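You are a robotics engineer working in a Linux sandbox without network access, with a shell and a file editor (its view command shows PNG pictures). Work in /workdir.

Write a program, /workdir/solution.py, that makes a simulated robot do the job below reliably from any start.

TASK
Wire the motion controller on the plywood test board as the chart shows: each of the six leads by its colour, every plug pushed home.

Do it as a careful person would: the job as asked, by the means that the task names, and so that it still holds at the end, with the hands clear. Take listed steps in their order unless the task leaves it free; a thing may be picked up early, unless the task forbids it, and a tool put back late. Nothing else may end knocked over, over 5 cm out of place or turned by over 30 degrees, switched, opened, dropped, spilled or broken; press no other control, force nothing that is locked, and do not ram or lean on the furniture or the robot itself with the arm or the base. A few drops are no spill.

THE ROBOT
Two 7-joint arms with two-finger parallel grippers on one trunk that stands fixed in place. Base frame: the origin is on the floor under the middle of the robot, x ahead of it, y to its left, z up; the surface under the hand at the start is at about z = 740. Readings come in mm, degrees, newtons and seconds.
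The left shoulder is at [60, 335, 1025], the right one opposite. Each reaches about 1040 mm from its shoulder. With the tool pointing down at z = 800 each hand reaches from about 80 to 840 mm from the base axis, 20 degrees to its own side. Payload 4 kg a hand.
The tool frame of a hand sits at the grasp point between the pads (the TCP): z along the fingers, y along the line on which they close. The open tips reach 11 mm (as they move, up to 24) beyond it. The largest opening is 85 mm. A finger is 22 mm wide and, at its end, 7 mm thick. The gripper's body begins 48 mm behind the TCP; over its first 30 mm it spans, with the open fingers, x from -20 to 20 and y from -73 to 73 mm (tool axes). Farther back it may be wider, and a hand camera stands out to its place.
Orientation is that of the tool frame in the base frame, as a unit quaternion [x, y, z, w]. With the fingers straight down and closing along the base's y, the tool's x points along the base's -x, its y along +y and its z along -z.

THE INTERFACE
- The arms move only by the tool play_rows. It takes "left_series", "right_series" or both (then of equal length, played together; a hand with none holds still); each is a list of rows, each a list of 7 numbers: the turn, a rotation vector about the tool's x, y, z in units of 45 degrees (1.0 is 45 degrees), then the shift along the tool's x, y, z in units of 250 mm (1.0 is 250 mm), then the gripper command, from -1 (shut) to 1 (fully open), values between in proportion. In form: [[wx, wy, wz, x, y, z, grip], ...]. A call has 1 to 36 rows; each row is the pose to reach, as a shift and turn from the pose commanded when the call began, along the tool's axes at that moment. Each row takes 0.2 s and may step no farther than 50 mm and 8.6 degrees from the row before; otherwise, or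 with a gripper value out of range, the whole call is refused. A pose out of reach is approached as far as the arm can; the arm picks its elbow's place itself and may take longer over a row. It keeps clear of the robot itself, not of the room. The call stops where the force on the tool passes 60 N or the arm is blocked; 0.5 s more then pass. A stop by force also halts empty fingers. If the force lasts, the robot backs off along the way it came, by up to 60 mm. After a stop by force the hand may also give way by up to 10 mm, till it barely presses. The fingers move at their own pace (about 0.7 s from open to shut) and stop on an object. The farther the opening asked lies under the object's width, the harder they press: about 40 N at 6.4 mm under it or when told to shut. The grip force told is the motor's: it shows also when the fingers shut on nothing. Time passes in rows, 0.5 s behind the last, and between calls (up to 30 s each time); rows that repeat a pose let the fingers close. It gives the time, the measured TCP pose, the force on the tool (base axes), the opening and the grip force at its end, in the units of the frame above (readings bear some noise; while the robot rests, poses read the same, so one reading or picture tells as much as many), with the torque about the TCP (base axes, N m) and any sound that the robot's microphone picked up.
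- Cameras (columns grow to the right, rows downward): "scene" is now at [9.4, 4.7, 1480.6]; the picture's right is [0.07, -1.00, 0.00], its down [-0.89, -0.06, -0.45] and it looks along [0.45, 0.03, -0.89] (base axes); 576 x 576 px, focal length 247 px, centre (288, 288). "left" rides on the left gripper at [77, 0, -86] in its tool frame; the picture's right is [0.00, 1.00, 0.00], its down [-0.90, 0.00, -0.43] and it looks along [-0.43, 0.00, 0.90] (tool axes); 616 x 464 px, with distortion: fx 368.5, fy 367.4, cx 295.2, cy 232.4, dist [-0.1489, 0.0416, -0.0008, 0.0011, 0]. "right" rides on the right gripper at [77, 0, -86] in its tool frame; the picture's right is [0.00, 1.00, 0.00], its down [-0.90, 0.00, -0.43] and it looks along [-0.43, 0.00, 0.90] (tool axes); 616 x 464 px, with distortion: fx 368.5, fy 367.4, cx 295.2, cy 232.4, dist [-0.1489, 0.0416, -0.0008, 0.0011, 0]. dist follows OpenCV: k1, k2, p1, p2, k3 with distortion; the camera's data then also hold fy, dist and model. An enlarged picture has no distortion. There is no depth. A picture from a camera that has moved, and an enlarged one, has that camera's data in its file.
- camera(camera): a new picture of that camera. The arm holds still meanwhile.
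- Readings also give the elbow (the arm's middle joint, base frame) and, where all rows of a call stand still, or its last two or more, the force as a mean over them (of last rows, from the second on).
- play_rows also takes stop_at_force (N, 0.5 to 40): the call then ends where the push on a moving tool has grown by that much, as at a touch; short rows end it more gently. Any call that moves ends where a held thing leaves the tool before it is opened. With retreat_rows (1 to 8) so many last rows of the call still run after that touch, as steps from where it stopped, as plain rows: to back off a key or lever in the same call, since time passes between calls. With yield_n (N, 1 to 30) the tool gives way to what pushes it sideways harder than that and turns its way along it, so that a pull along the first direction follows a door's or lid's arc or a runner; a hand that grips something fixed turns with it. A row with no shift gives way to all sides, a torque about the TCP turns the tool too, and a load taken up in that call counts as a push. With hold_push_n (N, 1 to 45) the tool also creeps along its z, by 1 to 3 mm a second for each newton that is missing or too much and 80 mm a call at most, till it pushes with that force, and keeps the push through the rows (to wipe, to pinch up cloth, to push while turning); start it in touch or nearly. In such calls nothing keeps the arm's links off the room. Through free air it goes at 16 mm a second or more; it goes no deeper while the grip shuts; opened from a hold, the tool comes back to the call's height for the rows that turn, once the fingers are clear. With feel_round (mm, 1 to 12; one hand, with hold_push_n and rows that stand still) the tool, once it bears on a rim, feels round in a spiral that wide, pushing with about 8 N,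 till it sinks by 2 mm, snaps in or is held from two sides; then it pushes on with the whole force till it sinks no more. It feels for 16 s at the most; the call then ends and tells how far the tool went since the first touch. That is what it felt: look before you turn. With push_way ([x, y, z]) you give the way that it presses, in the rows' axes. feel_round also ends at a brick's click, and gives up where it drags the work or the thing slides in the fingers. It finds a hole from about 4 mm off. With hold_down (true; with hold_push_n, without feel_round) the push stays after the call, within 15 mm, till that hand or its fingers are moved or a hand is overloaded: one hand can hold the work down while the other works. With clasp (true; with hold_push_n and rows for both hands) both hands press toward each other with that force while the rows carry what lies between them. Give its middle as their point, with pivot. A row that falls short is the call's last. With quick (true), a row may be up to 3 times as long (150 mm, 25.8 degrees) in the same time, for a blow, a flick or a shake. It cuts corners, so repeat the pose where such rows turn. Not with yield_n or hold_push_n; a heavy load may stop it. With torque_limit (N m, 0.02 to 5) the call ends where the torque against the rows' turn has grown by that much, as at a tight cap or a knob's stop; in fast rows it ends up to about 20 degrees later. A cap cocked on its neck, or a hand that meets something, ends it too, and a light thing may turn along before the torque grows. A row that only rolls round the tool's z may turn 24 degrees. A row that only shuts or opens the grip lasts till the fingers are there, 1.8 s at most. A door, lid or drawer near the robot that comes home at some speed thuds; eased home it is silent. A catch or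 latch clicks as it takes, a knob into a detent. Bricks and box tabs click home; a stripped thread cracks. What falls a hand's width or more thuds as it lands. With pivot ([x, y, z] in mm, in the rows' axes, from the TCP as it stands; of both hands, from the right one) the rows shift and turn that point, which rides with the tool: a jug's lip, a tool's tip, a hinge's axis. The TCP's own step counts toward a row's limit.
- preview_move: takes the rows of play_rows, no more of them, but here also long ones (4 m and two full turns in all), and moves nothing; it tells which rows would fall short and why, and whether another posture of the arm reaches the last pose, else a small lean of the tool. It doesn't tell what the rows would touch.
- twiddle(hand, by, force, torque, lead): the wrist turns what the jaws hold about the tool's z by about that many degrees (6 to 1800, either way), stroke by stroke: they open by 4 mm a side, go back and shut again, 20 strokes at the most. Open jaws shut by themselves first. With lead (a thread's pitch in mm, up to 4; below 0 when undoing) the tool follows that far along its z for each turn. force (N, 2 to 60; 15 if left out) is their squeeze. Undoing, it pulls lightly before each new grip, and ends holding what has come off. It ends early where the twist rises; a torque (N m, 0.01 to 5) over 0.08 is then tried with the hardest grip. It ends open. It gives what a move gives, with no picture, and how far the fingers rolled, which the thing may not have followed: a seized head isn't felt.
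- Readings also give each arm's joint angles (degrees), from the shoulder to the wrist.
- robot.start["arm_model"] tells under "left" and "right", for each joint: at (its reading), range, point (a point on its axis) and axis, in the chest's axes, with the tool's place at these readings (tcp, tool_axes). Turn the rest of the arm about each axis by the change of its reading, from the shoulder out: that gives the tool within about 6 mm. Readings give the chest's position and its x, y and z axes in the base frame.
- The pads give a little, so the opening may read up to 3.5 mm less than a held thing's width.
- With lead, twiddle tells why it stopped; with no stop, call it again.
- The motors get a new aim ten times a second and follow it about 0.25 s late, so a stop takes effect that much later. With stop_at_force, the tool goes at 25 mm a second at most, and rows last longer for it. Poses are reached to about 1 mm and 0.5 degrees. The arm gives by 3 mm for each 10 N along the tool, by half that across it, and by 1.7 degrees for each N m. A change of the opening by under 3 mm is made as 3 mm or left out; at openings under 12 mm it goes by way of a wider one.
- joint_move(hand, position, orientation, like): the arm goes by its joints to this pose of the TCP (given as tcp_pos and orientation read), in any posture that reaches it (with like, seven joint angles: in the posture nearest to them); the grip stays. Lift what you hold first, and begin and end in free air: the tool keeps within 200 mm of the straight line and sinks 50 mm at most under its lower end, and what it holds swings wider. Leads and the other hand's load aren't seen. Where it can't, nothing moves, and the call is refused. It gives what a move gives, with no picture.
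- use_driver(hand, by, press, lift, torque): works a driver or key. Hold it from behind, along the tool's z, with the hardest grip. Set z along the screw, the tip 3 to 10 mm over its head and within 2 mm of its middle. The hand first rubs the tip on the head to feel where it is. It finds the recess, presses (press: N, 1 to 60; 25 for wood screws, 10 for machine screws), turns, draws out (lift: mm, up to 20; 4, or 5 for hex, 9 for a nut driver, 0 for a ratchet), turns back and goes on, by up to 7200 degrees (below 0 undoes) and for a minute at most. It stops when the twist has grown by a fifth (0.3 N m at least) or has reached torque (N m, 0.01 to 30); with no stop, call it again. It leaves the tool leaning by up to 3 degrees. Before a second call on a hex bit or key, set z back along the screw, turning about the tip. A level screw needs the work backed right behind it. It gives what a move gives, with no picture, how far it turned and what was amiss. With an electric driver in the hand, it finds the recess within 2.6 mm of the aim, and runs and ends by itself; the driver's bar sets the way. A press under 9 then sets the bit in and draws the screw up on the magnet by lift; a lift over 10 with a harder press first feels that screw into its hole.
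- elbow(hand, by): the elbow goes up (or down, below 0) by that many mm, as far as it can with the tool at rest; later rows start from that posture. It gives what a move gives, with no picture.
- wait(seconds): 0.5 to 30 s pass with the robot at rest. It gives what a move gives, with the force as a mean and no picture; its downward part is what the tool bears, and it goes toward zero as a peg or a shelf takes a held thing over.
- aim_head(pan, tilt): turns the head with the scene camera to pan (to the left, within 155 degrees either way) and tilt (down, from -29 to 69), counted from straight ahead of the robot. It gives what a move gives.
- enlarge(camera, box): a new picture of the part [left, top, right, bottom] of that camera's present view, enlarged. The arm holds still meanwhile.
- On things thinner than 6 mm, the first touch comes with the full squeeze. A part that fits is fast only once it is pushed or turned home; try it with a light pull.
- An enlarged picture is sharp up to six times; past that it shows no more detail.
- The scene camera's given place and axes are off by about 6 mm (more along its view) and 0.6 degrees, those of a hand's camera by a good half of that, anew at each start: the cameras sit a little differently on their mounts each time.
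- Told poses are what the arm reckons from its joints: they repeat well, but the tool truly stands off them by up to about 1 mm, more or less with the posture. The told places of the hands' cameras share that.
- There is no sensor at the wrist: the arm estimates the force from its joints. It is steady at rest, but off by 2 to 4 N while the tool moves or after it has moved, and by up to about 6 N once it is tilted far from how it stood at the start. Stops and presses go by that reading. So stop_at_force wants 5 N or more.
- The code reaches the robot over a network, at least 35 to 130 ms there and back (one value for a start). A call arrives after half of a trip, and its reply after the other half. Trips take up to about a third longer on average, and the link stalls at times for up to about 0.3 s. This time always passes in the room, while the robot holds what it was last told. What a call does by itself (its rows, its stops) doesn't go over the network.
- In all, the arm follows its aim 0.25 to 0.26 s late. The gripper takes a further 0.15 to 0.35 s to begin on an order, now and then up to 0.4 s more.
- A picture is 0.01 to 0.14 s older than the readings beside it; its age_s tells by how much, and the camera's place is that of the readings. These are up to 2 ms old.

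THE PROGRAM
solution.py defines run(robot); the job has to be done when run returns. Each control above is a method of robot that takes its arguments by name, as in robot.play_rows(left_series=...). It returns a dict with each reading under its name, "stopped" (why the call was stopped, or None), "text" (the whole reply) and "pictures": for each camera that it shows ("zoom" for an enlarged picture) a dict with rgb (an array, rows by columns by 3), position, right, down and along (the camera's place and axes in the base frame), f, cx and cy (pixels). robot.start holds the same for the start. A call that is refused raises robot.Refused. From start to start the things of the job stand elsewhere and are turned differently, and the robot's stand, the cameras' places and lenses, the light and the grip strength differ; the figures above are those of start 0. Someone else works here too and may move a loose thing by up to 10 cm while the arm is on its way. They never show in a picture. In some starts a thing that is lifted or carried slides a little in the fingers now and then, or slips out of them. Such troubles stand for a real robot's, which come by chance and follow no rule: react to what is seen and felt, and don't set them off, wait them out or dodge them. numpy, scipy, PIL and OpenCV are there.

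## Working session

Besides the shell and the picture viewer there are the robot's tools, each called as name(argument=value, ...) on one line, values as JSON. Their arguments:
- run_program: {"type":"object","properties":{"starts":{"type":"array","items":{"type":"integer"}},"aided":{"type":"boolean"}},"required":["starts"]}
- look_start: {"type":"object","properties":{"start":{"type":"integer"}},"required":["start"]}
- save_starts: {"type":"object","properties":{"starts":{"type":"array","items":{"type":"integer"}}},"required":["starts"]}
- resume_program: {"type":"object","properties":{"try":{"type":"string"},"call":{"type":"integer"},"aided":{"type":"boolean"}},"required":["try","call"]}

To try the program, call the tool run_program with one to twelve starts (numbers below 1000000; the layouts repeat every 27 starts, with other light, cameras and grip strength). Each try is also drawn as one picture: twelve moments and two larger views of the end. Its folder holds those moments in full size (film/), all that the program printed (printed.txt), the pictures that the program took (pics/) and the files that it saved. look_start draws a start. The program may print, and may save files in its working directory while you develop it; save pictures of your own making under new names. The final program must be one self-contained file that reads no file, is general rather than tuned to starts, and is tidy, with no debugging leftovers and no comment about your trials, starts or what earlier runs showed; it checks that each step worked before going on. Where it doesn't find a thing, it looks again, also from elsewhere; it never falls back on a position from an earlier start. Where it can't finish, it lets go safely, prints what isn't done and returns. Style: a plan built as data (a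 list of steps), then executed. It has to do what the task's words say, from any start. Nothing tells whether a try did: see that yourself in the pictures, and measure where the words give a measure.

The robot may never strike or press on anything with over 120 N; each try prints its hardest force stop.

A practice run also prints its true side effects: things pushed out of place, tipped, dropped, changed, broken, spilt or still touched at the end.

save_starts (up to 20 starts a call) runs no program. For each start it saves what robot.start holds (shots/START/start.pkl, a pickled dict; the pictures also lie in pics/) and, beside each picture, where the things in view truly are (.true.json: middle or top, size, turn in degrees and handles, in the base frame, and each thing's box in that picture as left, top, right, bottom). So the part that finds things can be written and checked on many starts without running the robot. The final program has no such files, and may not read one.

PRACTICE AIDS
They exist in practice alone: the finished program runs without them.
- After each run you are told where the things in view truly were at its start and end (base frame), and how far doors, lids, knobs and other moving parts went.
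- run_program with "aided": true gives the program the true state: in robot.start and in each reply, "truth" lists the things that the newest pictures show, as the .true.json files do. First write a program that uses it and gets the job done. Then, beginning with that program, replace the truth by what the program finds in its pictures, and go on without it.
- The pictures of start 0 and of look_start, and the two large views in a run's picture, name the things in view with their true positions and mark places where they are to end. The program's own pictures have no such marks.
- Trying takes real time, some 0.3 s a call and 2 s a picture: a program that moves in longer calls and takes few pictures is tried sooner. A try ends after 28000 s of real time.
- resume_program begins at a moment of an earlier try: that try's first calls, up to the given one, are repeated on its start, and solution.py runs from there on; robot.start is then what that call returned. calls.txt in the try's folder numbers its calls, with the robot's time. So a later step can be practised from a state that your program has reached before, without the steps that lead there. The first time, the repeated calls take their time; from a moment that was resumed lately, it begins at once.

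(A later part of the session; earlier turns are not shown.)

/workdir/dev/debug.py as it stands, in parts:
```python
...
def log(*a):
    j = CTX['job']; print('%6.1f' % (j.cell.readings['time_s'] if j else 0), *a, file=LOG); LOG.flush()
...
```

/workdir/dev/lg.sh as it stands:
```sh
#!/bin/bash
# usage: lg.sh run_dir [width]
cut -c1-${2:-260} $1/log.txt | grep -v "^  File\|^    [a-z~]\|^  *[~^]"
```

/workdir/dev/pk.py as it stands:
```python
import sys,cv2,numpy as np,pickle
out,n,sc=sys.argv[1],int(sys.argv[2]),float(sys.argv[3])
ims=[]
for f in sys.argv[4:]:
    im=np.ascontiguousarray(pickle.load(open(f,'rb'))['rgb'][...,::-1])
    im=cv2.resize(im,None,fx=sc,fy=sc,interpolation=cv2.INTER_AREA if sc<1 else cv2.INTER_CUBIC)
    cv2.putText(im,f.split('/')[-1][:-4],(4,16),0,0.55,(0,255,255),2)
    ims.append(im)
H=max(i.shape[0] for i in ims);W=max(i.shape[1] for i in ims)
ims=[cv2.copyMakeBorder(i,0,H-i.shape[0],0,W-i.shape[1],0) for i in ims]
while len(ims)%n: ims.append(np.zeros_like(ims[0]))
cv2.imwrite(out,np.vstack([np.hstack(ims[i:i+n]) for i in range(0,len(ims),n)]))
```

run_program(starts=[3,12,19,22,9,5,1,2], aided=true)

```text
start 3: the program ran to its end; ended at 367 s after 202 calls; force stops 0; side effects: cw y plug out is still touched; picture: runs/015_start3/film.png
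truly, at the start (base frame, mm): red lead middle [605.0, -400.0, 743.0]; red plug middle [590.0, -296.0, 747.0], turned -89.0 degrees; red plug middle [630.0, -298.0, 747.0], turned -82.0 degrees; green lead middle [732.0, 343.0, 743.0]; green plug middle [694.0, 245.0, 747.0], turned -95.0 degrees; green plug middle [734.0, 238.0, 747.0], turned -92.0 degrees; blue lead middle [473.0, -288.0, 743.0]; blue plug middle [419.0, -197.0, 747.0], turned -67.0 degrees; blue plug middle [457.0, -184.0, 747.0], turned -60.0 degrees; yellow lead middle [521.0, 253.0, 743.0]; yellow plug middle [453.0, 173.0, 746.0], turned -115.0 degrees; yellow plug middle [487.0, 153.0, 746.0], turned -106.0 degrees; white lead middle [720.0, -396.0, 743.0]; white plug middle [678.0, -300.0, 746.0], turned -76.0 degrees; white plug middle [717.0, -291.0, 746.0], turned -61.0 degrees; black lead middle [614.0, 297.0, 743.0]
truly, at the end (base frame, mm): red lead middle [605.0, -400.0, 743.0]; red plug middle [590.0, -296.0, 747.0], turned -89.0 degrees; red plug middle [630.0, -298.0, 747.0], turned -82.0 degrees; green lead middle [391.0, -15.0, 982.0]; green plug middle [409.0, -22.0, 801.0], turned -89.0 degrees; green plug middle [367.0, 23.0, 1094.0], turned -163.0 degrees; blue lead middle [473.0, -288.0, 743.0]; blue plug middle [419.0, -197.0, 747.0], turned -67.0 degrees; blue plug middle [457.0, -184.0, 747.0], turned -60.0 degrees; yellow lead middle [600.0, -117.0, 814.0]; yellow plug middle [668.0, -117.0, 791.0], turned -59.0 degrees; yellow plug middle [560.0, -46.0, 793.0], turned -91.0 degrees; white lead middle [720.0, -396.0, 743.0]; white plug middle [678.0, -300.0, 746.0], turned -76.0 degrees; white plug middle [717.0, -291.0, 746.0], turned -61.0 degrees; black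 lead middle [612.0, 298.0, 743.0]
Setback with the green lead from Y to Y MOTOR: the left hand fell short of [342.  25. 843.].
Setback with the green lead from Y to Y MOTOR: play_rows was refused: 1.0047058823529413 is not a number from -1 to 1.
Setback with the green lead from Y to Y MOTOR: play_rows was refused: 1.0047058823529413 is not a number from -1 to 1.
Setback with the green lead from Y to Y MOTOR: play_rows was refused: 1.0047058823529413 is not a number from -1 to 1.
ABORTED

start 12: the program ran to its end; ended at 245 s after 140 calls; force stops 0; side effects: cw power plug out is still touched; picture: runs/015_start12/film.png
truly, at the start (base frame, mm): red lead middle [628.0, -246.0, 743.0]; red plug middle [648.0, -143.0, 747.0], turned -108.0 degrees; red plug middle [685.0, -158.0, 747.0], turned -101.0 degrees; green lead middle [767.0, 497.0, 743.0]; green plug middle [736.0, 397.0, 747.0], turned -91.0 degrees; green plug middle [775.0, 393.0, 747.0], turned -88.0 degrees; blue lead middle [499.0, -161.0, 743.0]; blue plug middle [457.0, -65.0, 747.0], turned -74.0 degrees; blue plug middle [496.0, -56.0, 747.0], turned -67.0 degrees; yellow lead middle [600.0, 466.0, 743.0]; yellow plug middle [563.0, 368.0, 746.0], turned -96.0 degrees; yellow plug middle [602.0, 361.0, 746.0], turned -86.0 degrees; white lead middle [778.0, -209.0, 743.0]; white plug middle [772.0, -104.0, 746.0], turned -97.0 degrees; white plug middle [812.0, -110.0, 746.0], turned -81.0 degrees; black lead middle [704.0, 508.0, 743.0]
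truly, at the end (base frame, mm): red lead middle [628.0, -246.0, 743.0]; red plug middle [648.0, -143.0, 747.0], turned -108.0 degrees; red plug middle [685.0, -158.0, 747.0], turned -101.0 degrees; green lead middle [767.0, 497.0, 743.0]; green plug middle [736.0, 397.0, 747.0], turned -91.0 degrees; green plug middle [775.0, 393.0, 747.0], turned -88.0 degrees; blue lead middle [499.0, -161.0, 743.0]; blue plug middle [457.0, -65.0, 747.0], turned -74.0 degrees; blue plug middle [496.0, -56.0, 747.0], turned -67.0 degrees; yellow lead middle [600.0, 466.0, 743.0]; yellow plug middle [563.0, 368.0, 746.0], turned -96.0 degrees; yellow plug middle [602.0, 361.0, 746.0], turned -86.0 degrees; white lead middle [659.0, -20.0, 808.0]; white plug middle [610.0, 62.0, 793.0], turned 89.0 degrees; white plug middle [714.0, -23.0, 785.0], turned -61.0 degrees; black lead middle [454.0, 118.0, 977.0]
Setback with the black lead from POWER to SUPPLY: play_rows was refused: 1.0023529411764707 is not a number from -1 to 1.
Setback with the black lead from POWER to SUPPLY: play_rows was refused: 1.0023529411764707 is not a number from -1 to 1.
Setback with the black lead from POWER to SUPPLY: play_rows was refused: 1.0023529411764707 is not a number from -1 to 1.
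Setback with the black lead from POWER to SUPPLY: play_rows was refused: 1.0023529411764707 is not a number from -1 to 1.
ABORTED

start 19: the program ran to its end; ended at 328 s after 196 calls; force stops 0; side effects: cw power plug out is still touched; picture: runs/015_start19/film.png
truly, at the start (base frame, mm): red lead middle [612.0, -386.0, 743.0]; red plug middle [579.0, -287.0, 747.0], turned -65.0 degrees; red plug middle [618.0, -281.0, 747.0], turned -85.0 degrees; green lead middle [746.0, 356.0, 743.0]; green plug middle [695.0, 266.0, 747.0], turned -103.0 degrees; green plug middle [733.0, 253.0, 747.0], turned -100.0 degrees; blue lead middle [465.0, -356.0, 743.0]; blue plug middle [416.0, -263.0, 747.0], turned -70.0 degrees; blue plug middle [455.0, -251.0, 747.0], turned -63.0 degrees; yellow lead middle [485.0, 296.0, 743.0]; yellow plug middle [498.0, 191.0, 746.0], turned -68.0 degrees; yellow plug middle [536.0, 203.0, 746.0], turned -58.0 degrees; white lead middle [677.0, -404.0, 743.0]; white plug middle [676.0, -299.0, 746.0], turned -97.0 degrees; white plug middle [713.0, -306.0, 746.0], turned -92.0 degrees; black lead middle [598.0, 362.0, 743.0]
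truly, at the end (base frame, mm): red lead middle [612.0, -386.0, 743.0]; red plug middle [579.0, -287.0, 747.0], turned -65.0 degrees; red plug middle [618.0, -281.0, 747.0], turned -85.0 degrees; green lead middle [746.0, 356.0, 743.0]; green plug middle [695.0, 266.0, 747.0], turned -103.0 degrees; green plug middle [733.0, 253.0, 747.0], turned -100.0 degrees; blue lead middle [465.0, -356.0, 743.0]; blue plug middle [455.0, -251.0, 747.0], turned -63.0 degrees; yellow lead middle [485.0, 296.0, 743.0]; yellow plug middle [498.0, 191.0, 746.0], turned -68.0 degrees; yellow plug middle [536.0, 203.0, 746.0], turned -58.0 degrees; white lead middle [611.0, -169.0, 806.0]; white plug middle [560.0, -88.0, 793.0], turned 89.0 degrees; white plug middle [664.0, -173.0, 786.0], turned -60.0 degrees; black lead middle [393.0, -25.0, 984.0]; black plug middle [408.0, -22.0, 802.0], turned -71.0 degrees
Setback with the black lead from POWER to SUPPLY: play_rows was refused: 1.0047058823529413 is not a number from -1 to 1.
Setback with the black lead from POWER to SUPPLY: play_rows was refused: 1.0047058823529413 is not a number from -1 to 1.
Setback with the black lead from POWER to SUPPLY: play_rows was refused: 1.0047058823529413 is not a number from -1 to 1.
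Setback with the black lead from POWER to SUPPLY: play_rows was refused: 1.0047058823529413 is not a number from -1 to 1.
ABORTED

start 22: the program ran to its end; ended at 155 s after 85 calls; force stops 0; side effects: cw limit plug out is still touched; picture: runs/015_start22/film.png
truly, at the start (base frame, mm): red lead middle [656.0, -203.0, 744.0]; red plug middle [644.0, -101.0, 747.0], turned -20.0 degrees; red plug middle [675.0, -99.0, 747.0], turned -2.0 degrees; green lead middle [699.0, 470.0, 745.0]; green plug middle [730.0, 371.0, 747.0], turned -159.0 degrees; green plug middle [765.0, 389.0, 747.0], turned -115.0 degrees; blue lead middle [483.0, -124.0, 743.0]; blue plug middle [478.0, -19.0, 747.0], turned -95.0 degrees; blue plug middle [518.0, -25.0, 747.0], turned -88.0 degrees; yellow lead middle [550.0, 379.0, 743.0]; yellow plug middle [471.0, 310.0, 746.0], turned -124.0 degrees; yellow plug middle [502.0, 285.0, 746.0], turned -114.0 degrees; white lead middle [709.0, -212.0, 744.0]; white plug middle [752.0, -113.0, 746.0], turned -124.0 degrees; white plug middle [766.0, -131.0, 746.0], turned 174.0 degrees; black lead middle [702.0, 494.0, 754.0]
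truly, at the end (base frame, mm): red lead middle [656.0, -203.0, 744.0]; red plug middle [644.0, -101.0, 747.0], turned -20.0 degrees; red plug middle [675.0, -99.0, 747.0], turned -2.0 degrees; green lead middle [699.0, 470.0, 745.0]; green plug middle [765.0, 389.0, 747.0], turned -115.0 degrees; blue lead middle [483.0, -124.0, 743.0]; blue plug middle [478.0, -19.0, 747.0], turned -95.0 degrees; blue plug middle [518.0, -25.0, 747.0], turned -88.0 degrees; yellow lead middle [442.0, 117.0, 986.0]; yellow plug middle [459.0, 124.0, 800.0], turned -45.0 degrees; yellow plug middle [397.0, 127.0, 1102.0], turned -117.0 degrees; white lead middle [709.0, -212.0, 744.0]; white plug middle [752.0, -113.0, 746.0], turned -124.0 degrees; white plug middle [766.0, -131.0, 746.0], turned 174.0 degrees; black lead middle [702.0, 494.0, 754.0]
Setback with the yellow lead from LIMIT to SENSOR: the left hand fell short of [382. 134. 850.].
Setback with the yellow lead from LIMIT to SENSOR: play_rows was refused: 1.0023529411764707 is not a number from -1 to 1.
Setback with the yellow lead from LIMIT to SENSOR: play_rows was refused: 1.0023529411764707 is not a number from -1 to 1.
Setback with the yellow lead from LIMIT to SENSOR: play_rows was refused: 1.0023529411764707 is not a number from -1 to 1.
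ABORTED

start 9: the program ran to its end; ended at 657 s after 358 calls; force stops 0; side effects: none; picture: runs/015_start9/film.png
truly, at the start (base frame, mm): red lead middle [682.0, -209.0, 748.0]; red plug middle [649.0, -113.0, 748.0], turned -78.0 degrees; red plug middle [688.0, -105.0, 747.0], turned 61.0 degrees; green lead middle [700.0, 502.0, 744.0]; green plug middle [717.0, 400.0, 747.0], turned -151.0 degrees; green plug middle [735.0, 407.0, 747.0], turned 176.0 degrees; blue lead middle [415.0, -159.0, 743.0]; blue plug middle [433.0, -55.0, 747.0], turned -107.0 degrees; blue plug middle [471.0, -70.0, 747.0], turned -101.0 degrees; yellow lead middle [345.0, 361.0, 743.0]; yellow plug middle [378.0, 261.0, 746.0], turned -56.0 degrees; yellow plug middle [413.0, 281.0, 746.0], turned -47.0 degrees; white lead middle [648.0, -284.0, 743.0]; white plug middle [617.0, -183.0, 746.0], turned -82.0 degrees; white plug middle [657.0, -179.0, 746.0], turned -28.0 degrees; black lead middle [646.0, 512.0, 744.0]
truly, at the end (base frame, mm): red lead middle [629.0, 168.0, 835.0]; red plug middle [560.0, 230.0, 793.0], turned 90.0 degrees; red plug middle [670.0, 213.0, 823.0], turned -90.0 degrees; green lead middle [508.0, 533.0, 744.0]; green plug middle [566.0, 627.0, 747.0], turned -2.0 degrees; green plug middle [585.0, 454.0, 747.0], turned -76.0 degrees; blue lead middle [415.0, -159.0, 743.0]; blue plug middle [433.0, -55.0, 747.0], turned -107.0 degrees; blue plug middle [471.0, -70.0, 747.0], turned -101.0 degrees; yellow lead middle [345.0, 361.0, 743.0]; yellow plug middle [378.0, 261.0, 746.0], turned -56.0 degrees; yellow plug middle [413.0, 281.0, 746.0], turned -47.0 degrees; white lead middle [609.0, -20.0, 808.0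]; white plug middle [560.0, 62.0, 793.0], turned 91.0 degrees; white plug middle [664.0, -23.0, 785.0], turned -60.0 degrees; black lead middle [650.0, 25.0, 857.0]
Setback with the black lead from POWER to SUPPLY: the fingers met something over the black plug.

start 5: the program ran to its end; ended at 347 s after 193 calls; force stops 0; side effects: cw y plug out is still touched; picture: runs/015_start5/film.png
truly, at the start (base frame, mm): red lead middle [650.0, -283.0, 744.0]; red plug middle [593.0, -197.0, 747.0], turned 6.0 degrees; red plug middle [619.0, -182.0, 748.0], turned -59.0 degrees; green lead middle [761.0, 384.0, 743.0]; green plug middle [777.0, 280.0, 747.0], turned -65.0 degrees; green plug middle [814.0, 294.0, 747.0], turned -62.0 degrees; blue lead middle [438.0, -245.0, 743.0]; blue plug middle [433.0, -140.0, 747.0], turned -95.0 degrees; blue plug middle [472.0, -146.0, 747.0], turned -88.0 degrees; yellow lead middle [407.0, 313.0, 743.0]; yellow plug middle [430.0, 210.0, 746.0], turned -62.0 degrees; yellow plug middle [466.0, 226.0, 746.0], turned -53.0 degrees; white lead middle [689.0, -257.0, 743.0]; white plug middle [670.0, -148.0, 746.0], turned -32.0 degrees; white plug middle [713.0, -161.0, 746.0], turned -90.0 degrees; black lead middle [598.0, 447.0, 743.0]
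truly, at the end (base frame, mm): red lead middle [650.0, -283.0, 744.0]; red plug middle [593.0, -197.0, 747.0], turned 6.0 degrees; red plug middle [619.0, -182.0, 748.0], turned -59.0 degrees; green lead middle [391.0, 81.0, 981.0]; green plug middle [408.0, 74.0, 800.0], turned -89.0 degrees; green plug middle [369.0, 120.0, 1091.0], turned -165.0 degrees; blue lead middle [438.0, -245.0, 743.0]; blue plug middle [433.0, -140.0, 747.0], turned -95.0 degrees; blue plug middle [472.0, -146.0, 747.0], turned -88.0 degrees; yellow lead middle [652.0, 62.0, 861.0]; yellow plug middle [668.0, -17.0, 791.0], turned 29.0 degrees; yellow plug middle [571.0, 80.0, 789.0], turned 94.0 degrees; white lead middle [689.0, -257.0, 743.0]; white plug middle [670.0, -148.0, 746.0], turned -32.0 degrees; white plug middle [713.0, -161.0, 746.0], turned -90.0 degrees; black lead middle [598.0, 447.0, 743.0]
Setback with the green lead from Y to Y MOTOR: the left hand fell short of [410. 149. 909.].
Setback with the green lead from Y to Y MOTOR: the left hand fell short of [424. 148. 999.].
Setback with the green lead from Y to Y MOTOR: the left hand fell short of [424. 148. 999.].
Setback with the green lead from Y to Y MOTOR: the left hand fell short of [424. 148. 999.].
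ABORTED

start 1: the program ran to its end; ended at 281 s after 165 calls; force stops 0; side effects: cw y plug out is still touched; picture: runs/015_start1/film.png
truly, at the start (base frame, mm): red lead middle [669.0, -305.0, 743.0]; red plug middle [664.0, -200.0, 747.0], turned -95.0 degrees; red plug middle [703.0, -206.0, 747.0], turned -88.0 degrees; green lead middle [729.0, 387.0, 743.0]; green plug middle [742.0, 283.0, 747.0], turned -66.0 degrees; green plug middle [780.0, 296.0, 747.0], turned -64.0 degrees; blue lead middle [540.0, -296.0, 743.0]; blue plug middle [472.0, -216.0, 747.0], turned -57.0 degrees; blue plug middle [507.0, -196.0, 747.0], turned -50.0 degrees; yellow lead middle [491.0, 342.0, 743.0]; yellow plug middle [527.0, 243.0, 746.0], turned -55.0 degrees; yellow plug middle [562.0, 264.0, 746.0], turned -45.0 degrees; white lead middle [738.0, -362.0, 743.0]; white plug middle [744.0, -257.0, 746.0], turned -103.0 degrees; white plug middle [782.0, -267.0, 746.0], turned -88.0 degrees; black lead middle [655.0, 385.0, 743.0]
truly, at the end (base frame, mm): red lead middle [669.0, -305.0, 743.0]; red plug middle [664.0, -200.0, 747.0], turned -95.0 degrees; red plug middle [703.0, -206.0, 747.0], turned -88.0 degrees; green lead middle [442.0, 38.0, 982.0]; green plug middle [461.0, 30.0, 802.0], turned -89.0 degrees; green plug middle [421.0, 77.0, 1090.0], turned -162.0 degrees; blue lead middle [540.0, -296.0, 743.0]; blue plug middle [472.0, -216.0, 747.0], turned -57.0 degrees; blue plug middle [507.0, -196.0, 747.0], turned -50.0 degrees; yellow lead middle [705.0, 20.0, 841.0]; yellow plug middle [718.0, -67.0, 792.0], turned 30.0 degrees; yellow plug middle [652.0, 0.0, 761.0], turned 126.0 degrees; white lead middle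 [738.0, -362.0, 743.0]; white plug middle [744.0, -257.0, 746.0], turned -103.0 degrees; white plug middle [782.0, -267.0, 746.0], turned -88.0 degrees; black lead middle [655.0, 385.0, 743.0]
Setback with the green lead from Y to Y MOTOR: the left hand fell short of [460. 102. 910.].
Setback with the green lead from Y to Y MOTOR: the left hand fell short of [ 477.  100. 1000.].
Setback with the green lead from Y to Y MOTOR: the left hand fell short of [ 477.  100. 1000.].
Setback with the green lead from Y to Y MOTOR: the left hand fell short of [ 477.  100. 1000.].
ABORTED

start 2: the program ran to its end; ended at 206 s after 126 calls; force stops 0; side effects: cw limit plug in is still touched; picture: runs/015_start2/film.png
truly, at the start (base frame, mm): red lead middle [586.0, -234.0, 743.0]; red plug middle [609.0, -131.0, 747.0], turned -110.0 degrees; red plug middle [646.0, -147.0, 747.0], turned -103.0 degrees; green lead middle [699.0, 462.0, 743.0]; green plug middle [670.0, 361.0, 747.0], turned -89.0 degrees; green plug middle [710.0, 358.0, 747.0], turned -87.0 degrees; blue lead middle [434.0, -172.0, 743.0]; blue plug middle [479.0, -77.0, 747.0], turned -123.0 degrees; blue plug middle [511.0, -101.0, 747.0], turned -116.0 degrees; yellow lead middle [383.0, 352.0, 743.0]; yellow plug middle [393.0, 247.0, 746.0], turned -69.0 degrees; yellow plug middle [432.0, 258.0, 746.0], turned -60.0 degrees; white lead middle [758.0, -244.0, 743.0]; white plug middle [714.0, -149.0, 746.0], turned -75.0 degrees; white plug middle [752.0, -139.0, 746.0], turned -59.0 degrees; black lead middle [561.0, 473.0, 743.0]
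truly, at the end (base frame, mm): red lead middle [586.0, -234.0, 743.0]; red plug middle [609.0, -131.0, 747.0], turned -110.0 degrees; red plug middle [646.0, -147.0, 747.0], turned -103.0 degrees; green lead middle [699.0, 462.0, 743.0]; green plug middle [670.0, 361.0, 747.0], turned -89.0 degrees; green plug middle [710.0, 358.0, 747.0], turned -87.0 degrees; blue lead middle [434.0, -172.0, 743.0]; blue plug middle [479.0, -77.0, 747.0], turned -123.0 degrees; blue plug middle [511.0, -101.0, 747.0], turned -116.0 degrees; yellow lead middle [413.0, 132.0, 985.0]; yellow plug middle [359.0, 141.0, 1095.0], turned -121.0 degrees; yellow plug middle [411.0, 127.0, 801.0], turned -44.0 degrees; white lead middle [758.0, -244.0, 743.0]; white plug middle [714.0, -149.0, 746.0], turned -75.0 degrees; white plug middle [752.0, -139.0, 746.0], turned -59.0 degrees; black lead middle [561.0, 473.0, 743.0]
Setback with the yellow lead from LIMIT to SENSOR: the left hand fell short of [410. 174. 851.].
Setback with the yellow lead from LIMIT to SENSOR: the left hand fell short of [335. 138. 850.].
Setback with the yellow lead from LIMIT to SENSOR: the left hand fell short of [ 332.  185. 1000.].
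Setback with the yellow lead from LIMIT to SENSOR: the left hand fell short of [ 332.  185. 1000.].
ABORTED
```

```bash
cd /workdir; for s in 3 22; do echo == $s; dev/lg.sh runs/015_start$s 210 | grep -v "^ *[0-9.]* > \(withdraw\|calibrate\|find_\|best_\|aim\)\|spot_plugs\|fit_socket\|spot_board" | head -64; done
```

```text
== 3
   0.0 EXPERIMENT ('yellow', 'green', 'blue') 62
  47.7 > survey 
  54.1     fit_board [pic4] -> [<[557.8 -26.2 781. ] z[ 0.  0. 57.] x[57.  0. -0.]> 0.92]
  54.1 > pick_up yellow
  78.0   < pick_up None | l [455 174 1166] w12.0 F[0 1 -1] q[-11 23 -55 65 19 101 82] | r [480 -290 1060] w85.2 F[-1 1 0] q[11 16 7 86 -2 79 87]
  78.0 > reach_for_hanging left right yellow
  98.8     moved px 12624 pic8
 105.7     moved px 11 pic10
 106.8     spot_hanging [10, 11] q 0.95 d [-4.7 -9.9 -9.8] tilt [2.3 2.4] 3 yaw 175 ERR [ 0.6 -1.6 -2.1] yaw -99.0 tilt 3
 111.6     fit_plug [10, 11, 12, 13] q 0.50 d [-4.3  4.3  2.6] tilt [2.9 2.6] 4 yaw 177 ERR [-1.7 -0.4  0.5] yaw -100.0 tilt 4
 122.4     moved px 0 pic15
 123.5     spot_hanging [15, 16] q 0.88 d [-1.5  4.3 -2.1] tilt [2.8 2.6] 4 yaw -177 ERR [-0.2 -0.4 -0.4] yaw -94.0 tilt 3
 127.5     fit_plug [15, 16, 17, 18] q 0.64 d [-0.3  0.2  0.8] tilt [2.8 2.1] 3 yaw -180 ERR [-0.6 -0.2  0.3] yaw -94.0 tilt 3
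 129.1 > take_for_pushing right yellow
 131.5     INHAND taken right yellow pic20 w 13.2 true centre off (plug axes) [-0.4  0.9  0.6] yaw -89.0 tilt 4
 131.5   < take_for_pushing None | l [407 41 1150] w12.0 F[-2 0 1] q[32 20 -12 63 4 97 -138] | r [394 -23 818] w13.2 F[0 0 -1] q[71 34 14 127 90 19 32]
 131.5 > hand_over left right
 149.6     SNAP handed pic21
 149.6   < hand_over None | l [408 180 901] w49.6 F[0 -1 3] q[-51 52 -46 121 -39 42 -43] | r [351 -26 1101] w12.8 F[-1 0 0] q[13 21 -50 78 16 88 119]
 149.6 > reach_for_hanging right left yellow
 159.8     moved px 0 pic23
 161.1     spot_hanging [23, 24] q 0.97 d [  1.4  24.6 -20.5] tilt [ 9.2 -0.7] 9 yaw 71 ERR [ 0.  -2.4  0.1] yaw -20.0 tilt 9
 172.5     moved px 0 pic26
 173.8     spot_hanging [26, 27] q 0.99 d [ 0.4  1.9 -0.1] tilt [ 9.6 -4.3] 11 yaw 125 ERR [-0.6 -1.1  0.4] yaw -47.0 tilt 10
 178.4     fit_plug [26, 27, 28, 29] q 0.81 d [-0.3  0.4  1.1] tilt [ 6.5 -5.4] 8 yaw 126 ERR [-1.1 -0.1  1.5] yaw -47.0 tilt 10
 180.0 > take_for_pushing left yellow
 182.3     INHAND taken left yellow pic31 w 12.0 true centre off (plug axes) [-0.4  0.1  0.5] yaw -64.0 tilt 8
 182.3   < take_for_pushing None | l [400 -15 819] w12.0 F[-2 -1 4] q[15 39 -36 129 -45 -20 -104] | r [345 -22 1122] w12.8 F[-1 0 0] q[17 20 -44 74 14 92 94]
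 182.3 > carry yellow
 197.1 > plug_in yellow left
 203.3     INHAND aimed left yellow pic34 w 12.0 true centre off (plug axes) [ 0.   0.  -0.2] yaw -59.0 tilt 0
 208.4       ! play_rows {'hold_push_n': 20.0, 'feel_round': 5} ['the left tool went since the first touch: [-0.9, 1.2, -13.0]', 'heard: snap', 'stopped in row 3 (left hand): it sank and bears again, or is held
 208.4   < plug_in None | l [660 -105 810] w12.0 F[-1 0 4] q[-2 87 -89 76 -83 -55 -18] | r [545 -47 869] w12.8 F[-2 0 -1] q[23 37 -29 109 82 40 69]
 208.4 > plug_in yellow right
 214.5     INHAND aimed right yellow pic37 w 12.8 true centre off (plug axes) [-0.7  0.1 -0. ] yaw -90.0 tilt 1
 218.3       ! play_rows {'hold_push_n': 20.0, 'feel_round': 5} ['the right tool went since the first touch: [-0.8, 0.4, -9.9]', 'heard: snap', 'stopped in row 3 (right hand): it sank and bears again, or is hel
 218.3   < plug_in None | l [660 -106 810] w12.0 F[-1 0 4] q[-2 87 -89 76 -83 -55 -18] | r [545 -46 811] w12.8 F[0 -1 0] q[27 44 -24 112 97 40 52]
 218.3 > let_go yellow
 224.2 > pick_up green
 238.7     SNAP parked pic38
 260.6   < pick_up None | l [408 248 1167] w14.0 F[-2 2 1] q[-31 12 -56 77 10 97 76] | r [480 -290 1060] w29.6 F[-1 0 0] q[10 16 6 86 -1 79 86]
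 260.6 > reach_for_hanging left right green
 280.7     moved px 11132 pic42
 287.6     moved px 16438 pic44
 294.6     moved px 15579 pic46
 301.6     moved px 0 pic48
 302.7     spot_hanging [48, 49] q 0.89 d [-5.7 -6.4 -3.1] tilt [3.1 2.6] 4 yaw 172 ERR [-1.4 -1.2 -1.4] yaw -99.0 tilt 3
 307.9     fit_plug [48, 49, 50, 51] q 0.88 d [-0.5  0.3  0.6] tilt [2.4 2.3] 3 yaw 171 ERR [-2.  -0.8 -0.8] yaw -99.0 tilt 3
 307.9     nose_is_broad pic51 -> True
 309.5 > take_for_pushing right green
 311.7     INHAND taken right green pic53 w 15.2 true centre off (plug axes) [-2.2  1.4 -0.5] yaw -99.0 tilt 3
 311.7   < take_for_pushing None | l [408 30 1140] w14.0 F[-1 0 2] q[27 22 -22 63 8 96 -137] | r [390 -31 817] w15.2 F[-2 0 -2] q[69 35 9 124 71 26 42]
 311.7 > hand_over left right
 329.1     SNAP handed pic54
 329.1   < hand_over None | l [408 180 910] w49.6 F[2 -3 4] q[-58 58 -60 120 -23 37 -60] | r [351 -26 1102] w14.8 F[-1 1 0] q[13 21 -50 78 16 88 119]
 329.1 > reach_for_hanging right left green
 339.4     moved px 0 pic56
 342.5     spot_hanging [56, 57] q 0.89 d [  3.5  25.6 -16.2] tilt [10.  -9.8] 14 yaw 73 ERR [ 0.4 -2.4 -1.8] yaw -17.0 tilt 14
 346.9     fit_plug [56, 57, 58, 59] q 0.59 d [-0.3  4.   3.2] tilt [12.7 -9.5] 16 yaw 71 ERR [0.2 1.1 1.3] yaw -17.0 tilt 14
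 346.9     nose_is_broad pic59 -> True
 360.1     moved px 0 pic61
 362.7     spot_hanging [61, 62] q 0.76 d [2.4 2.3 2.1] tilt [ -6.7 -12.2] 14 yaw 90 ERR [-1.1 -0.7  0.5] yaw -89.0 tilt 14
 366.6   SETBACK in reach_for_hanging the left hand fell short of [342.  25. 843.] | l [330 46 899] w85.2 F[0 1 1] q[10 19 -28 123 -19 28 -110] | r [366 24 1118] w14.8 F[-1 1 1] q[30 25 -32 65 13 93 48]
 366.6     SNAP setback pic63
== 22
   0.0 EXPERIMENT ('yellow', 'green', 'blue') 48
  40.2 > survey 
  48.0     fit_board [pic4] -> [<[611.4 125.1 783.4] z[-0. -0. 57.] x[57. -0.  0.]> 0.97]
  48.0 > pick_up yellow
  72.1   < pick_up None | l [473 316 1170] w11.9 F[0 0 0] q[-31 21 -53 66 17 101 111] | r [480 -290 1060] w85.1 F[0 0 2] q[10 16 7 86 -2 79 86]
  72.1 > reach_for_hanging left right yellow
  91.7     moved px 12204 pic8
  98.6     moved px 82 pic10
 100.1     spot_hanging [10, 11] q 0.96 d [-2.5 -4.9 -8.8] tilt [2.9 1. ] 3 yaw 174 ERR [2.1 0.6 0.3] yaw -99.0 tilt 3
 104.1     fit_plug [10, 11, 12, 13] q 0.88 d [ 0.4 -0.1 -0.7] tilt [3.  0.4] 3 yaw 175 ERR [ 2.4  0.5 -0.3] yaw -99.0 tilt 3
 105.7 > take_for_pushing right yellow
 107.8     INHAND taken right yellow pic15 w 13.2 true centre off (plug axes) [ 2.9  0.4 -0.4] yaw -93.0 tilt 4
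 107.8   < take_for_pushing None | l [463 183 1144] w11.9 F[-2 -1 1] q[11 17 -13 69 4 95 -113] | r [446 118 811] w13.2 F[-1 1 2] q[56 48 -15 96 69 45 56]
 107.8 > hand_over left right
 124.4     SNAP handed pic16
 124.4   < hand_over None | l [462 303 946] w50.2 F[0 1 -1] q[-47 37 -30 101 -30 67 -54] | r [404 125 1102] w13.2 F[0 0 0] q[39 44 -44 40 30 104 114]
 124.4 > reach_for_hanging right left yellow
 135.0     moved px 0 pic18
 136.9     spot_hanging [18, 19] q 0.99 d [ -1.4  26.1 -21.1] tilt [ 9.8 -6.5] 12 yaw 72 ERR [-0.2 -0.6  1.8] yaw -18.0 tilt 12
 148.6     moved px 50 pic21
 149.9     spot_hanging [21, 22] q 1.00 d [-0.8 -0.2 -0.4] tilt [  4.9 -10.2] 11 yaw 132 ERR [-0.3 -0.   1.5] yaw -45.0 tilt 12
 154.7   SETBACK in reach_for_hanging the left hand fell short of [382. 134. 850.] | l [381 182 893] w85.1 F[1 1 3] q[9 18 -12 119 -5 42 -107] | r [399 127 1123] w12.9 F[0 0 1] q[42 43 -39 35 27 108 89]
 154.7     SNAP setback pic23
 154.7 > recover yellow
 154.7   SETBACK in withdraw play_rows was refused: 1.0023529411764707 is not a number from -1 to 1 | l [381 182 893] w85.1 F[1 1 3] q[9 18 -12 119 -5 42 -107] | r [399 127 1123] w12.9 F[0 0 1] q[42 43 -39 35 2
 154.7     SNAP setback pic24
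 154.7 > recover yellow
 154.7   SETBACK in withdraw play_rows was refused: 1.0023529411764707 is not a number from -1 to 1 | l [381 182 893] w85.1 F[1 1 3] q[9 18 -12 119 -5 42 -107] | r [399 127 1123] w12.9 F[0 0 1] q[42 43 -39 35 2
 154.7     SNAP setback pic25
 154.7 > recover yellow
 154.7   SETBACK in withdraw play_rows was refused: 1.0023529411764707 is not a number from -1 to 1 | l [381 182 893] w85.1 F[1 1 3] q[9 18 -12 119 -5 42 -107] | r [399 127 1123] w12.9 F[0 0 1] q[42 43 -39 35 2
 154.7     SNAP setback pic26
 154.7 ABORTED
 154.7 END
```

```bash
cd /workdir; cat > dev/lg.sh <<'E'
#!/bin/bash
# usage: lg.sh run_dir [width]
grep -v "^  File\|^    [a-z~]\|^  *[~^]" $1/log.txt | grep -v "^ *[0-9.]* > \(withdraw\|calibrate\|find_\|best_\|aim\|survey\|take_for\|plug_in\|let_go\|carry\)\|spot_plugs\|fit_socket\|spot_board\|fit_board\|SNAP\|< pick_up\|< hand_over\|< plug_in\|< take_for\|moved px [0-9][0-9]\? " | sed "s/true centre off (plug axes)//; s/'stopped in row 3.*//; s/! play_rows {'hold_push_n': /push /; s/tool went since the first touch//" | cut -c1-${2:-200}
E
for s in 12 19 5 1 2; do echo == $s; dev/lg.sh runs/015_start$s 230 | awk '!/refused/ && !/> recover/' | head -48; done
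```

```text
== 12
   0.0 EXPERIMENT ('white', 'black', 'red') 48
  44.5 > pick_up white
  69.5 > reach_for_hanging right left white
  89.1     spot_hanging [9, 10] q 1.00 d [-3.3  5.8  3.5] tilt [-3.7  1.4] 4 yaw 98 ERR [-1.  -1.8  0. ] yaw -85.0 tilt 3
  93.0     fit_plug [9, 10, 11, 12] q 0.94 d [-0.3  0.5  0.1] tilt [-2.8  1.7] 3 yaw 95 ERR [-1.3 -1.4  0.1] yaw -85.0 tilt 3
  96.7     INHAND taken left white pic14 w 12.2  [ 1.3  0.3 -0.8] yaw -85.0 tilt 4
  96.7 > hand_over right left
 110.2 > reach_for_hanging left right white
 131.9     spot_hanging [17, 18] q 1.00 d [-5.1 -1.4 -0.9] tilt [ 9.5 -1.1] 10 yaw 179 ERR [-0.2  0.5  0.5] yaw 94.0 tilt 9
 135.7     fit_plug [17, 18, 19, 20] q 0.79 d [0.1 0.4 0.4] tilt [9.5 0.4] 10 yaw -176 ERR [0.1 0.9 0.9] yaw 94.0 tilt 9
 139.4     INHAND taken right white pic22 w 13.3  [-1.1 -0.2  0.4] yaw 93.0 tilt 10
 154.9     INHAND aimed left white pic25 w 12.2  [ 1.3  0.2 -0.8] yaw -61.0 tilt 0
 158.9       push 20.0, 'feel_round': 5} ['the left : [-0.1, 0.5, -10.2]', 'heard: snap', 
 164.7     INHAND aimed right white pic28 w 13.3  [-1.3 -0.   0.8] yaw 89.0 tilt 0
 168.9       push 20.0, 'feel_round': 5} ['the right : [-1.0, -0.6, -13.2]', 'heard: snap', 
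 173.6 > pick_up black
 204.7 > reach_for_hanging left right black
 223.6     moved px 12550 pic33
 231.5     spot_hanging [35, 36] q 0.46 d [ 13.6 -11.1  -7.6] tilt [ 3.  -8.1] 9 yaw -170
 240.7     moved px 140 pic38
 241.9     spot_hanging [38, 39] q 0.39 d [-46.3 -12.2 104.4] tilt [-16.9 -46.7] 50 yaw -169
 241.9 > put_down left
 241.9 ABORTED
 241.9 END
== 19
   0.0 EXPERIMENT ('white', 'black', 'red') 35
  45.8 > pick_up white
  70.6 > reach_for_hanging right left white
  87.1     moved px 4123 pic9
  95.2     spot_hanging [11, 12] q 1.00 d [-5.4 10.1  3.4] tilt [-1.4  1.3] 2 yaw 100 ERR [ 1.7  0.4 -0.3] yaw -80.0 tilt 3
 100.2     fit_plug [11, 12, 13, 14] q 0.95 d [-0.4 -0.3 -0. ] tilt [-1.5  1.6] 2 yaw 101 ERR [ 1.4  0.  -0.3] yaw -80.0 tilt 3
 104.2     INHAND taken left white pic16 w 12.0  [-0.2 -0.4 -0.3] yaw -80.0 tilt 3
 104.2 > hand_over right left
 118.2 > reach_for_hanging left right white
 142.4     spot_hanging [19, 20] q 0.97 d [-5.5 -2.9 -3.2] tilt [5.2 2.9] 6 yaw -180 ERR [-1.2  0.2 -1. ] yaw 96.0 tilt 5
 146.5     fit_plug [19, 20, 21, 22] q 0.89 d [-0.2  0.3  0.3] tilt [4.9 2. ] 5 yaw -178 ERR [-1.5  0.5 -0.6] yaw 96.0 tilt 5
 150.3     INHAND taken right white pic24 w 13.2  [-0.2  0.2 -1.3] yaw 91.0 tilt 5
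 166.6     INHAND aimed left white pic27 w 12.0  [-0.5 -1.  -0.6] yaw -60.0 tilt 1
 170.2       push 20.0, 'feel_round': 5} ['the left : [-0.2, 0.4, -9.7]', 'heard: snap', 
 179.9     INHAND aimed right white pic30 w 13.2  [-0.5  0.3 -0.8] yaw 90.0 tilt 1
 183.2       push 20.0, 'feel_round': 5} ['the right : [-0.9, -0.6, -12.8]', 'heard: snap', 
 189.6 > pick_up black
 223.5 > reach_for_hanging left right black
 243.1     moved px 4730 pic35
 251.2     spot_hanging [37, 38] q 0.76 d [  8.4 -10.2  -9.9] tilt [ 1.6 -3.1] 3 yaw 177
 255.6     fit_plug [37, 38, 39, 40] q 0.51 d [-0.6  0.1  0.5] tilt [ 1.9 -1.6] 3 yaw 179
 267.8     spot_hanging [42, 43] q 0.73 d [-0.1  1.3 -0.8] tilt [ 1.9 -2.7] 3 yaw 176
 272.4     fit_plug [42, 43, 44, 45] q 0.36 d [-0.7  0.4  0.5] tilt [ 2.7 -1.4] 3 yaw 170
 284.8     spot_hanging [47, 48] q 0.74 d [ 2.   2.1 -0.2] tilt [-0.1 -6.7] 7 yaw 137
 289.3     fit_plug [47, 48, 49, 50] q 0.45 d [-3.2  1.8  1. ] tilt [ 2.9 -2. ] 3 yaw 123
 303.9     spot_hanging [52, 53] q 0.68 d [-0.5  3.3  0.6] tilt [ 2.1 -3.4] 4 yaw 176
 308.9     fit_plug [52, 53, 54, 55] q 0.40 d [-1.7  0.7  0.7] tilt [ 3.4 -1.1] 4 yaw -166
 321.6     spot_hanging [57, 58] q 0.69 d [-2.2  4.2  0.7] tilt [ 3.3 -0.9] 3 yaw -164
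 326.1     fit_plug [57, 58, 59, 60] q 0.45 d [ 0.6 -0.3  0.3] tilt [ 3.  -1.4] 3 yaw -164
 327.5 > put_down left
 327.5 ABORTED
 327.5 END
== 5
   0.0 EXPERIMENT ('yellow', 'green', 'blue') 48
  47.2 > pick_up yellow
  69.7 > reach_for_hanging left right yellow
  88.1     moved px 14976 pic8
  96.3     spot_hanging [10, 11] q 0.90 d [-4.3 -9.4 -8.3] tilt [2.7 0.4] 3 yaw 176 ERR [ 1.3 -1.1 -1.7] yaw -100.0 tilt 3
 100.3     fit_plug [10, 11, 12, 13] q 0.92 d [-1.1  0.3  0.6] tilt [2.8 1.2] 3 yaw 176 ERR [ 0.3 -0.8 -1.1] yaw -100.0 tilt 3
 104.5     INHAND taken right yellow pic15 w 13.3  [ 0.9 -0.4 -0.9] yaw -95.0 tilt 3
 104.5 > hand_over left right
 120.6 > reach_for_hanging right left yellow
 133.8     spot_hanging [18, 19] q 0.97 d [  0.3  26.4 -17.5] tilt [ 9.5 -4.1] 10 yaw 73 ERR [-1.  -0.5 -0. ] yaw -18.0 tilt 10
 141.0     fit_plug [18, 19, 20, 21] q 0.75 d [ 0.6  1.2 -0.1] tilt [11.1 -4.8] 12 yaw 63 ERR [-0.6  0.4 -0.1] yaw -18.0 tilt 10
 144.6     INHAND taken left yellow pic23 w 13.3  [-0.9  0.2  0.2] yaw -25.0 tilt 9
 160.8     INHAND aimed left yellow pic26 w 13.3  [-1.3 -0.1  0.7] yaw 30.0 tilt 4
 171.0       push 20.0, 'feel_round': 5} ['the left : [-2.7, 7.6, -6.3]', 
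 178.6       push 20.0, 'pivot': [6.45, 0.0, 32.0]} ['heard: snap']
 180.9       push 2} []
 187.1     INHAND aimed right yellow pic29 w 13.3  [ 1.5  0.  -0.3] yaw -90.0 tilt 1
 190.8       push 20.0, 'feel_round': 5} ['the right : [-0.5, 0.3, -9.8]', 'heard: snap', 
 195.8       ! play_rows {} ['heard: pop']
 195.8 > pick_up green
 200.0       ! joint_move {'hand': 'left', 'position': [480.0, 340.0, 1060.0], 'orientation': [0.7071067811865475, 0.7071067811865475, 0.0, 0.0], 'like': [-7.008592650543842, 15.662405895135084, -7.3157182284019076, 85.61471915244
 228.3 > reach_for_hanging left right green
 246.5     moved px 6794 pic34
 253.6     moved px 11396 pic36
 260.7     moved px 17365 pic38
 267.7     moved px 585 pic40
 274.7     moved px 733 pic42
 282.9     spot_hanging [44, 45] q 0.96 d [-2.9 -8.5  0.1] tilt [2.4 2. ] 3 yaw 174 ERR [ 1.  -1.1 -2.2] yaw -97.0 tilt 3
 287.4     fit_plug [44, 45, 46, 47] q 0.94 d [-0.7  0.1  0.5] tilt [2.6 2.5] 4 yaw 173 ERR [ 0.4 -1.  -1.8] yaw -97.0 tilt 3
 287.4     nose_is_broad pic47 -> True
 291.3     INHAND taken right green pic49 w 15.1  [ 0.  -0.1 -2.9] yaw -98.0 tilt 3
 291.3 > hand_over left right
 307.4 > reach_for_hanging right left green
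 320.9     spot_hanging [52, 53] q 0.97 d [ -0.3  27.3 -11.9] tilt [ 9.3 -4.7] 10 yaw 165 ERR [-0.7 -0.5 -1.4] yaw -14.0 tilt 11
 328.2     fit_plug [52, 53, 54, 55] q 0.90 d [-0.   1.5  0.8] tilt [12.  -4.4] 13 yaw 70 ERR [-0.7  0.5 -0.7] yaw -14.0 tilt 11
 328.2     nose_is_broad pic55 -> True
 337.8   SETBACK in reach_for_hanging the left hand fell short of [410. 149. 909.] | l [424 148 911] w84.7 F[0 0 -1] q[-22 38 -63 105 28 56 -120] | r [369 121 1112] w14.8 F[0 0 1] q[41 39 -39 46 24 102 37]
 340.8   SETBACK in withdraw the left hand fell short of [424. 148. 999.] | l [424 148 911] w84.7 F[0 0 -1] q[-22 38 -63 105 28 56 -120] | r [369 121 1112] w14.8 F[0 0 0] q[41 39 -39 46 24 102 37]
 343.6   SETBACK in withdraw the left hand fell short of [424. 148. 999.] | l [424 148 911] w84.7 F[0 0 -1] q[-22 38 -63 105 28 56 -120] | r [369 121 1112] w14.8 F[0 0 1] q[41 39 -39 46 24 102 37]
 346.4   SETBACK in withdraw the left hand fell short of [424. 148. 999.] | l [424 148 911] w84.7 F[0 0 -1] q[-22 38 -63 105 28 56 -120] | r [369 121 1112] w14.8 F[0 0 1] q[41 39 -39 46 24 102 37]
 346.4 ABORTED
 346.4 END
== 1
   0.0 EXPERIMENT ('yellow', 'green', 'blue') 35
  45.5 > pick_up yellow
  70.3 > reach_for_hanging left right yellow
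  89.4     spot_hanging [8, 9] q 0.98 d [-7.7 -6.2 -7.8] tilt [3.4 0.8] 3 yaw 177 ERR [1.7 1.4 0.1] yaw -101.0 tilt 4
  93.3     fit_plug [8, 9, 10, 11] q 0.91 d [-0.1 -0.1 -0.2] tilt [3.3 1.7] 4 yaw 177 ERR [ 1.7  1.3 -0. ] yaw -101.0 tilt 4
  97.0     INHAND taken right yellow pic13 w 13.2  [ 0.1 -0.3 -0.3] yaw -92.0 tilt 4
  97.0 > hand_over left right
 111.8 > reach_for_hanging right left yellow
 126.0     spot_hanging [16, 17] q 0.98 d [  0.2  23.  -19.6] tilt [ 9.  -9.2] 13 yaw 94 ERR [-0.3 -1.4  0.2] yaw -19.0 tilt 12
 131.3     fit_plug [16, 17, 18, 19] q 0.84 d [-0.2  1.2  0.6] tilt [ 9.3 -8.6] 13 yaw 69 ERR [-0.4 -0.3  0.8] yaw -19.0 tilt 12
 135.2     INHAND taken left yellow pic21 w 13.2  [-1.2 -0.2  0.2] yaw -22.0 tilt 12
 150.7     INHAND aimed left yellow pic24 w 13.2  [-0.3  0.3  0.4] yaw 29.0 tilt 1
 156.2       push 20.0, 'feel_round': 5} ['the left : [-2.6, 1.2, -14.2]', 'heard: snap', 
 162.1     INHAND aimed right yellow pic27 w 12.9  [ 1.1 -0.8  0.1] yaw -90.0 tilt 1
 165.8       push 20.0, 'feel_round': 5} ['the right : [-0.6, 0.5, -9.9]', 'heard: snap', 
 170.9       ! play_rows {} ['heard: pop']
 170.9 > pick_up green
 175.0       ! joint_move {'hand': 'left', 'position': [480.0, 340.0, 1060.0], 'orientation': [0.7071067811865475, 0.7071067811865475, 0.0, 0.0], 'like': [-6.99719517520462, 15.716287790994725, -7.30355637906364, 85.5580125255703,
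 202.0 > reach_for_hanging left right green
 222.7     spot_hanging [32, 33] q 0.99 d [-1.8 -5.7  4.5] tilt [3.7 0.2] 4 yaw 173 ERR [ 0.4  0.9 -0.5] yaw -100.0 tilt 3
 227.6     fit_plug [32, 33, 34, 35] q 0.96 d [-0.1 -0.2 -0.2] tilt [3.4 0.8] 3 yaw 171 ERR [ 0.5  0.7 -0.7] yaw -100.0 tilt 3
 227.6     nose_is_broad pic35 -> True
 231.5     INHAND taken right green pic37 w 15.3  [ 0.5 -0.5 -0.5] yaw -99.0 tilt 4
 231.5 > hand_over left right
 245.8 > reach_for_hanging right left green
 259.8     spot_hanging [40, 41] q 1.00 d [  3.   23.9 -10.4] tilt [ 8.3 -5.4] 10 yaw 162 ERR [ 0.2 -1.3 -1.5] yaw -18.0 tilt 10
 265.7     fit_plug [40, 41, 42, 43] q 0.67 d [0.1 3.  1.9] tilt [11.4 -5.1] 12 yaw 68 ERR [0.3 1.1 0.3] yaw -18.0 tilt 10
 265.7     nose_is_broad pic43 -> True
 272.6   SETBACK in reach_for_hanging the left hand fell short of [460. 102. 910.] | l [477 100 916] w84.9 F[1 1 0] q[4 33 -28 93 4 56 -98] | r [420 77 1113] w15.3 F[-2 0 -2] q[34 38 -36 47 22 101 48]
 275.3   SETBACK in withdraw the left hand fell short of [ 477.  100. 1000.] | l [477 100 939] w84.9 F[1 -1 0] q[1 32 -31 91 6 60 -99] | r [420 77 1113] w14.7 F[-1 1 -1] q[34 38 -36 47 22 101 48]
 277.9   SETBACK in withdraw the left hand fell short of [ 477.  100. 1000.] | l [477 100 939] w84.9 F[1 -1 0] q[1 32 -31 91 6 60 -99] | r [420 77 1113] w14.7 F[-1 1 -1] q[34 38 -36 47 22 101 48]
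 280.6   SETBACK in withdraw the left hand fell short of [ 477.  100. 1000.] | l [477 100 939] w84.9 F[1 -1 -1] q[1 32 -31 91 6 60 -99] | r [420 77 1113] w14.7 F[0 1 -1] q[34 38 -36 47 22 101 48]
 280.6 ABORTED
 280.6 END
== 2
   0.0 EXPERIMENT ('yellow', 'green', 'blue') 35
  47.3 > pick_up yellow
  70.1 > reach_for_hanging left right yellow
  88.0     moved px 11467 pic8
  94.8     moved px 12335 pic10
 102.7     spot_hanging [12, 13] q 0.82 d [ 9.9 -9.7 -7.3] tilt [ 2.8 -1.4] 3 yaw -162 ERR [ 2.   1.1 -0.6] yaw -80.0 tilt 3
 108.0     fit_plug [12, 13, 14, 15] q 0.63 d [-1.2  0.9  0.9] tilt [ 3.3 -2.8] 4 yaw -168 ERR [0.5 1.9 0.2] yaw -80.0 tilt 3
 111.5     INHAND taken right yellow pic17 w 13.1  [ 1.8  0.  -0.7] yaw -78.0 tilt 4
 111.5 > hand_over left right
 126.3 > reach_for_hanging right left yellow
 137.2     spot_hanging [20, 21] q 0.92 d [ -5.4  15.9 -14.4] tilt [ 6.3 -5.8] 9 yaw 74 ERR [-1.1 -1.1  0.2] yaw -12.0 tilt 9
 142.4   SETBACK in reach_for_hanging the left hand fell short of [410. 174. 851.] | l [375 184 849] w84.9 F[0 1 2] q[0 24 -19 123 -6 33 -86] | r [354 127 1102] w12.9 F[0 -1 0] q[38 40 -50 49 30 101 106]
 149.6 > pick_up yellow
 149.6 > reach_for_hanging right left yellow
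 163.0     spot_hanging [25, 26] q 0.97 d [-0.6 -0.7 -0.6] tilt [ 8.5 -5.2] 10 yaw 76 ERR [-0.2 -1.1 -0.1] yaw -12.0 tilt 9
 167.9     fit_plug [25, 26, 27, 28] q 0.69 d [1.  0.5 1.2] tilt [ 7.5 -6.3] 10 yaw 85 ERR [ 0.6 -0.4  1.1] yaw -12.0 tilt 9
 181.8     moved px 243 pic31
 188.6     moved px 418 pic33
 196.5     spot_hanging [35, 36] q 0.95 d [ 0.9 -0.5 -0.1] tilt [ 1.7 -8.4] 9 yaw 130 ERR [-0.3 -1.6 -0.5] yaw -44.0 tilt 9
 200.4   SETBACK in reach_for_hanging the left hand fell short of [335. 138. 850.] | l [332 185 894] w84.9 F[1 0 1] q[13 11 -6 128 -13 38 -99] | r [360 140 1117] w12.9 F[0 0 0] q[43 41 -42 42 27 104 79]
 202.9   SETBACK in withdraw the left hand fell short of [ 332.  185. 1000.] | l [332 185 910] w84.9 F[-1 0 0] q[13 9 -6 126 -12 41 -100] | r [360 140 1117] w12.9 F[0 0 -1] q[43 41 -42 42 27 104 79]
 205.5   SETBACK in withdraw the left hand fell short of [ 332.  185. 1000.] | l [332 185 910] w84.9 F[-1 0 0] q[13 9 -6 126 -12 41 -100] | r [360 140 1117] w12.9 F[0 0 -1] q[43 41 -42 42 27 104 79]
 205.5 ABORTED
 205.5 END
```

```bash
cd /workdir; ls runs/015_start1/film runs/015_start5/film | tr '\n' ' '; cd runs; python3 ../dev/pk.py ../out/a.png 4 0.75 015_start1/p014_scene.pkl 015_start1/p022_left.pkl 015_start1/p025_right.pkl 015_start1/p028_scene.pkl 015_start5/p016_scene.pkl 015_start5/p024_left.pkl 015_start5/p027_right.pkl 015_start5/p030_scene.pkl 015_start12/p015_scene.pkl 015_start12/p035_right.pkl 015_start12/p036_right.pkl 015_start19/p040_right.pkl
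```

```text
runs/015_start1/film: 00_0s.png 01_23s.png 02_41s.png 03_59s.png 04_76s.png 05_93s.png 06_122s.png 07_146s.png 08_175s.png 09_211s.png 10_250s.png 11_281s.png  runs/015_start5/film: 00_0s.png 01_24s.png 02_49s.png 03_70s.png 04_87s.png 05_105s.png 06_137s.png 07_171s.png 08_201s.png 09_238s.png 10_296s.png 11_347s.png 
```

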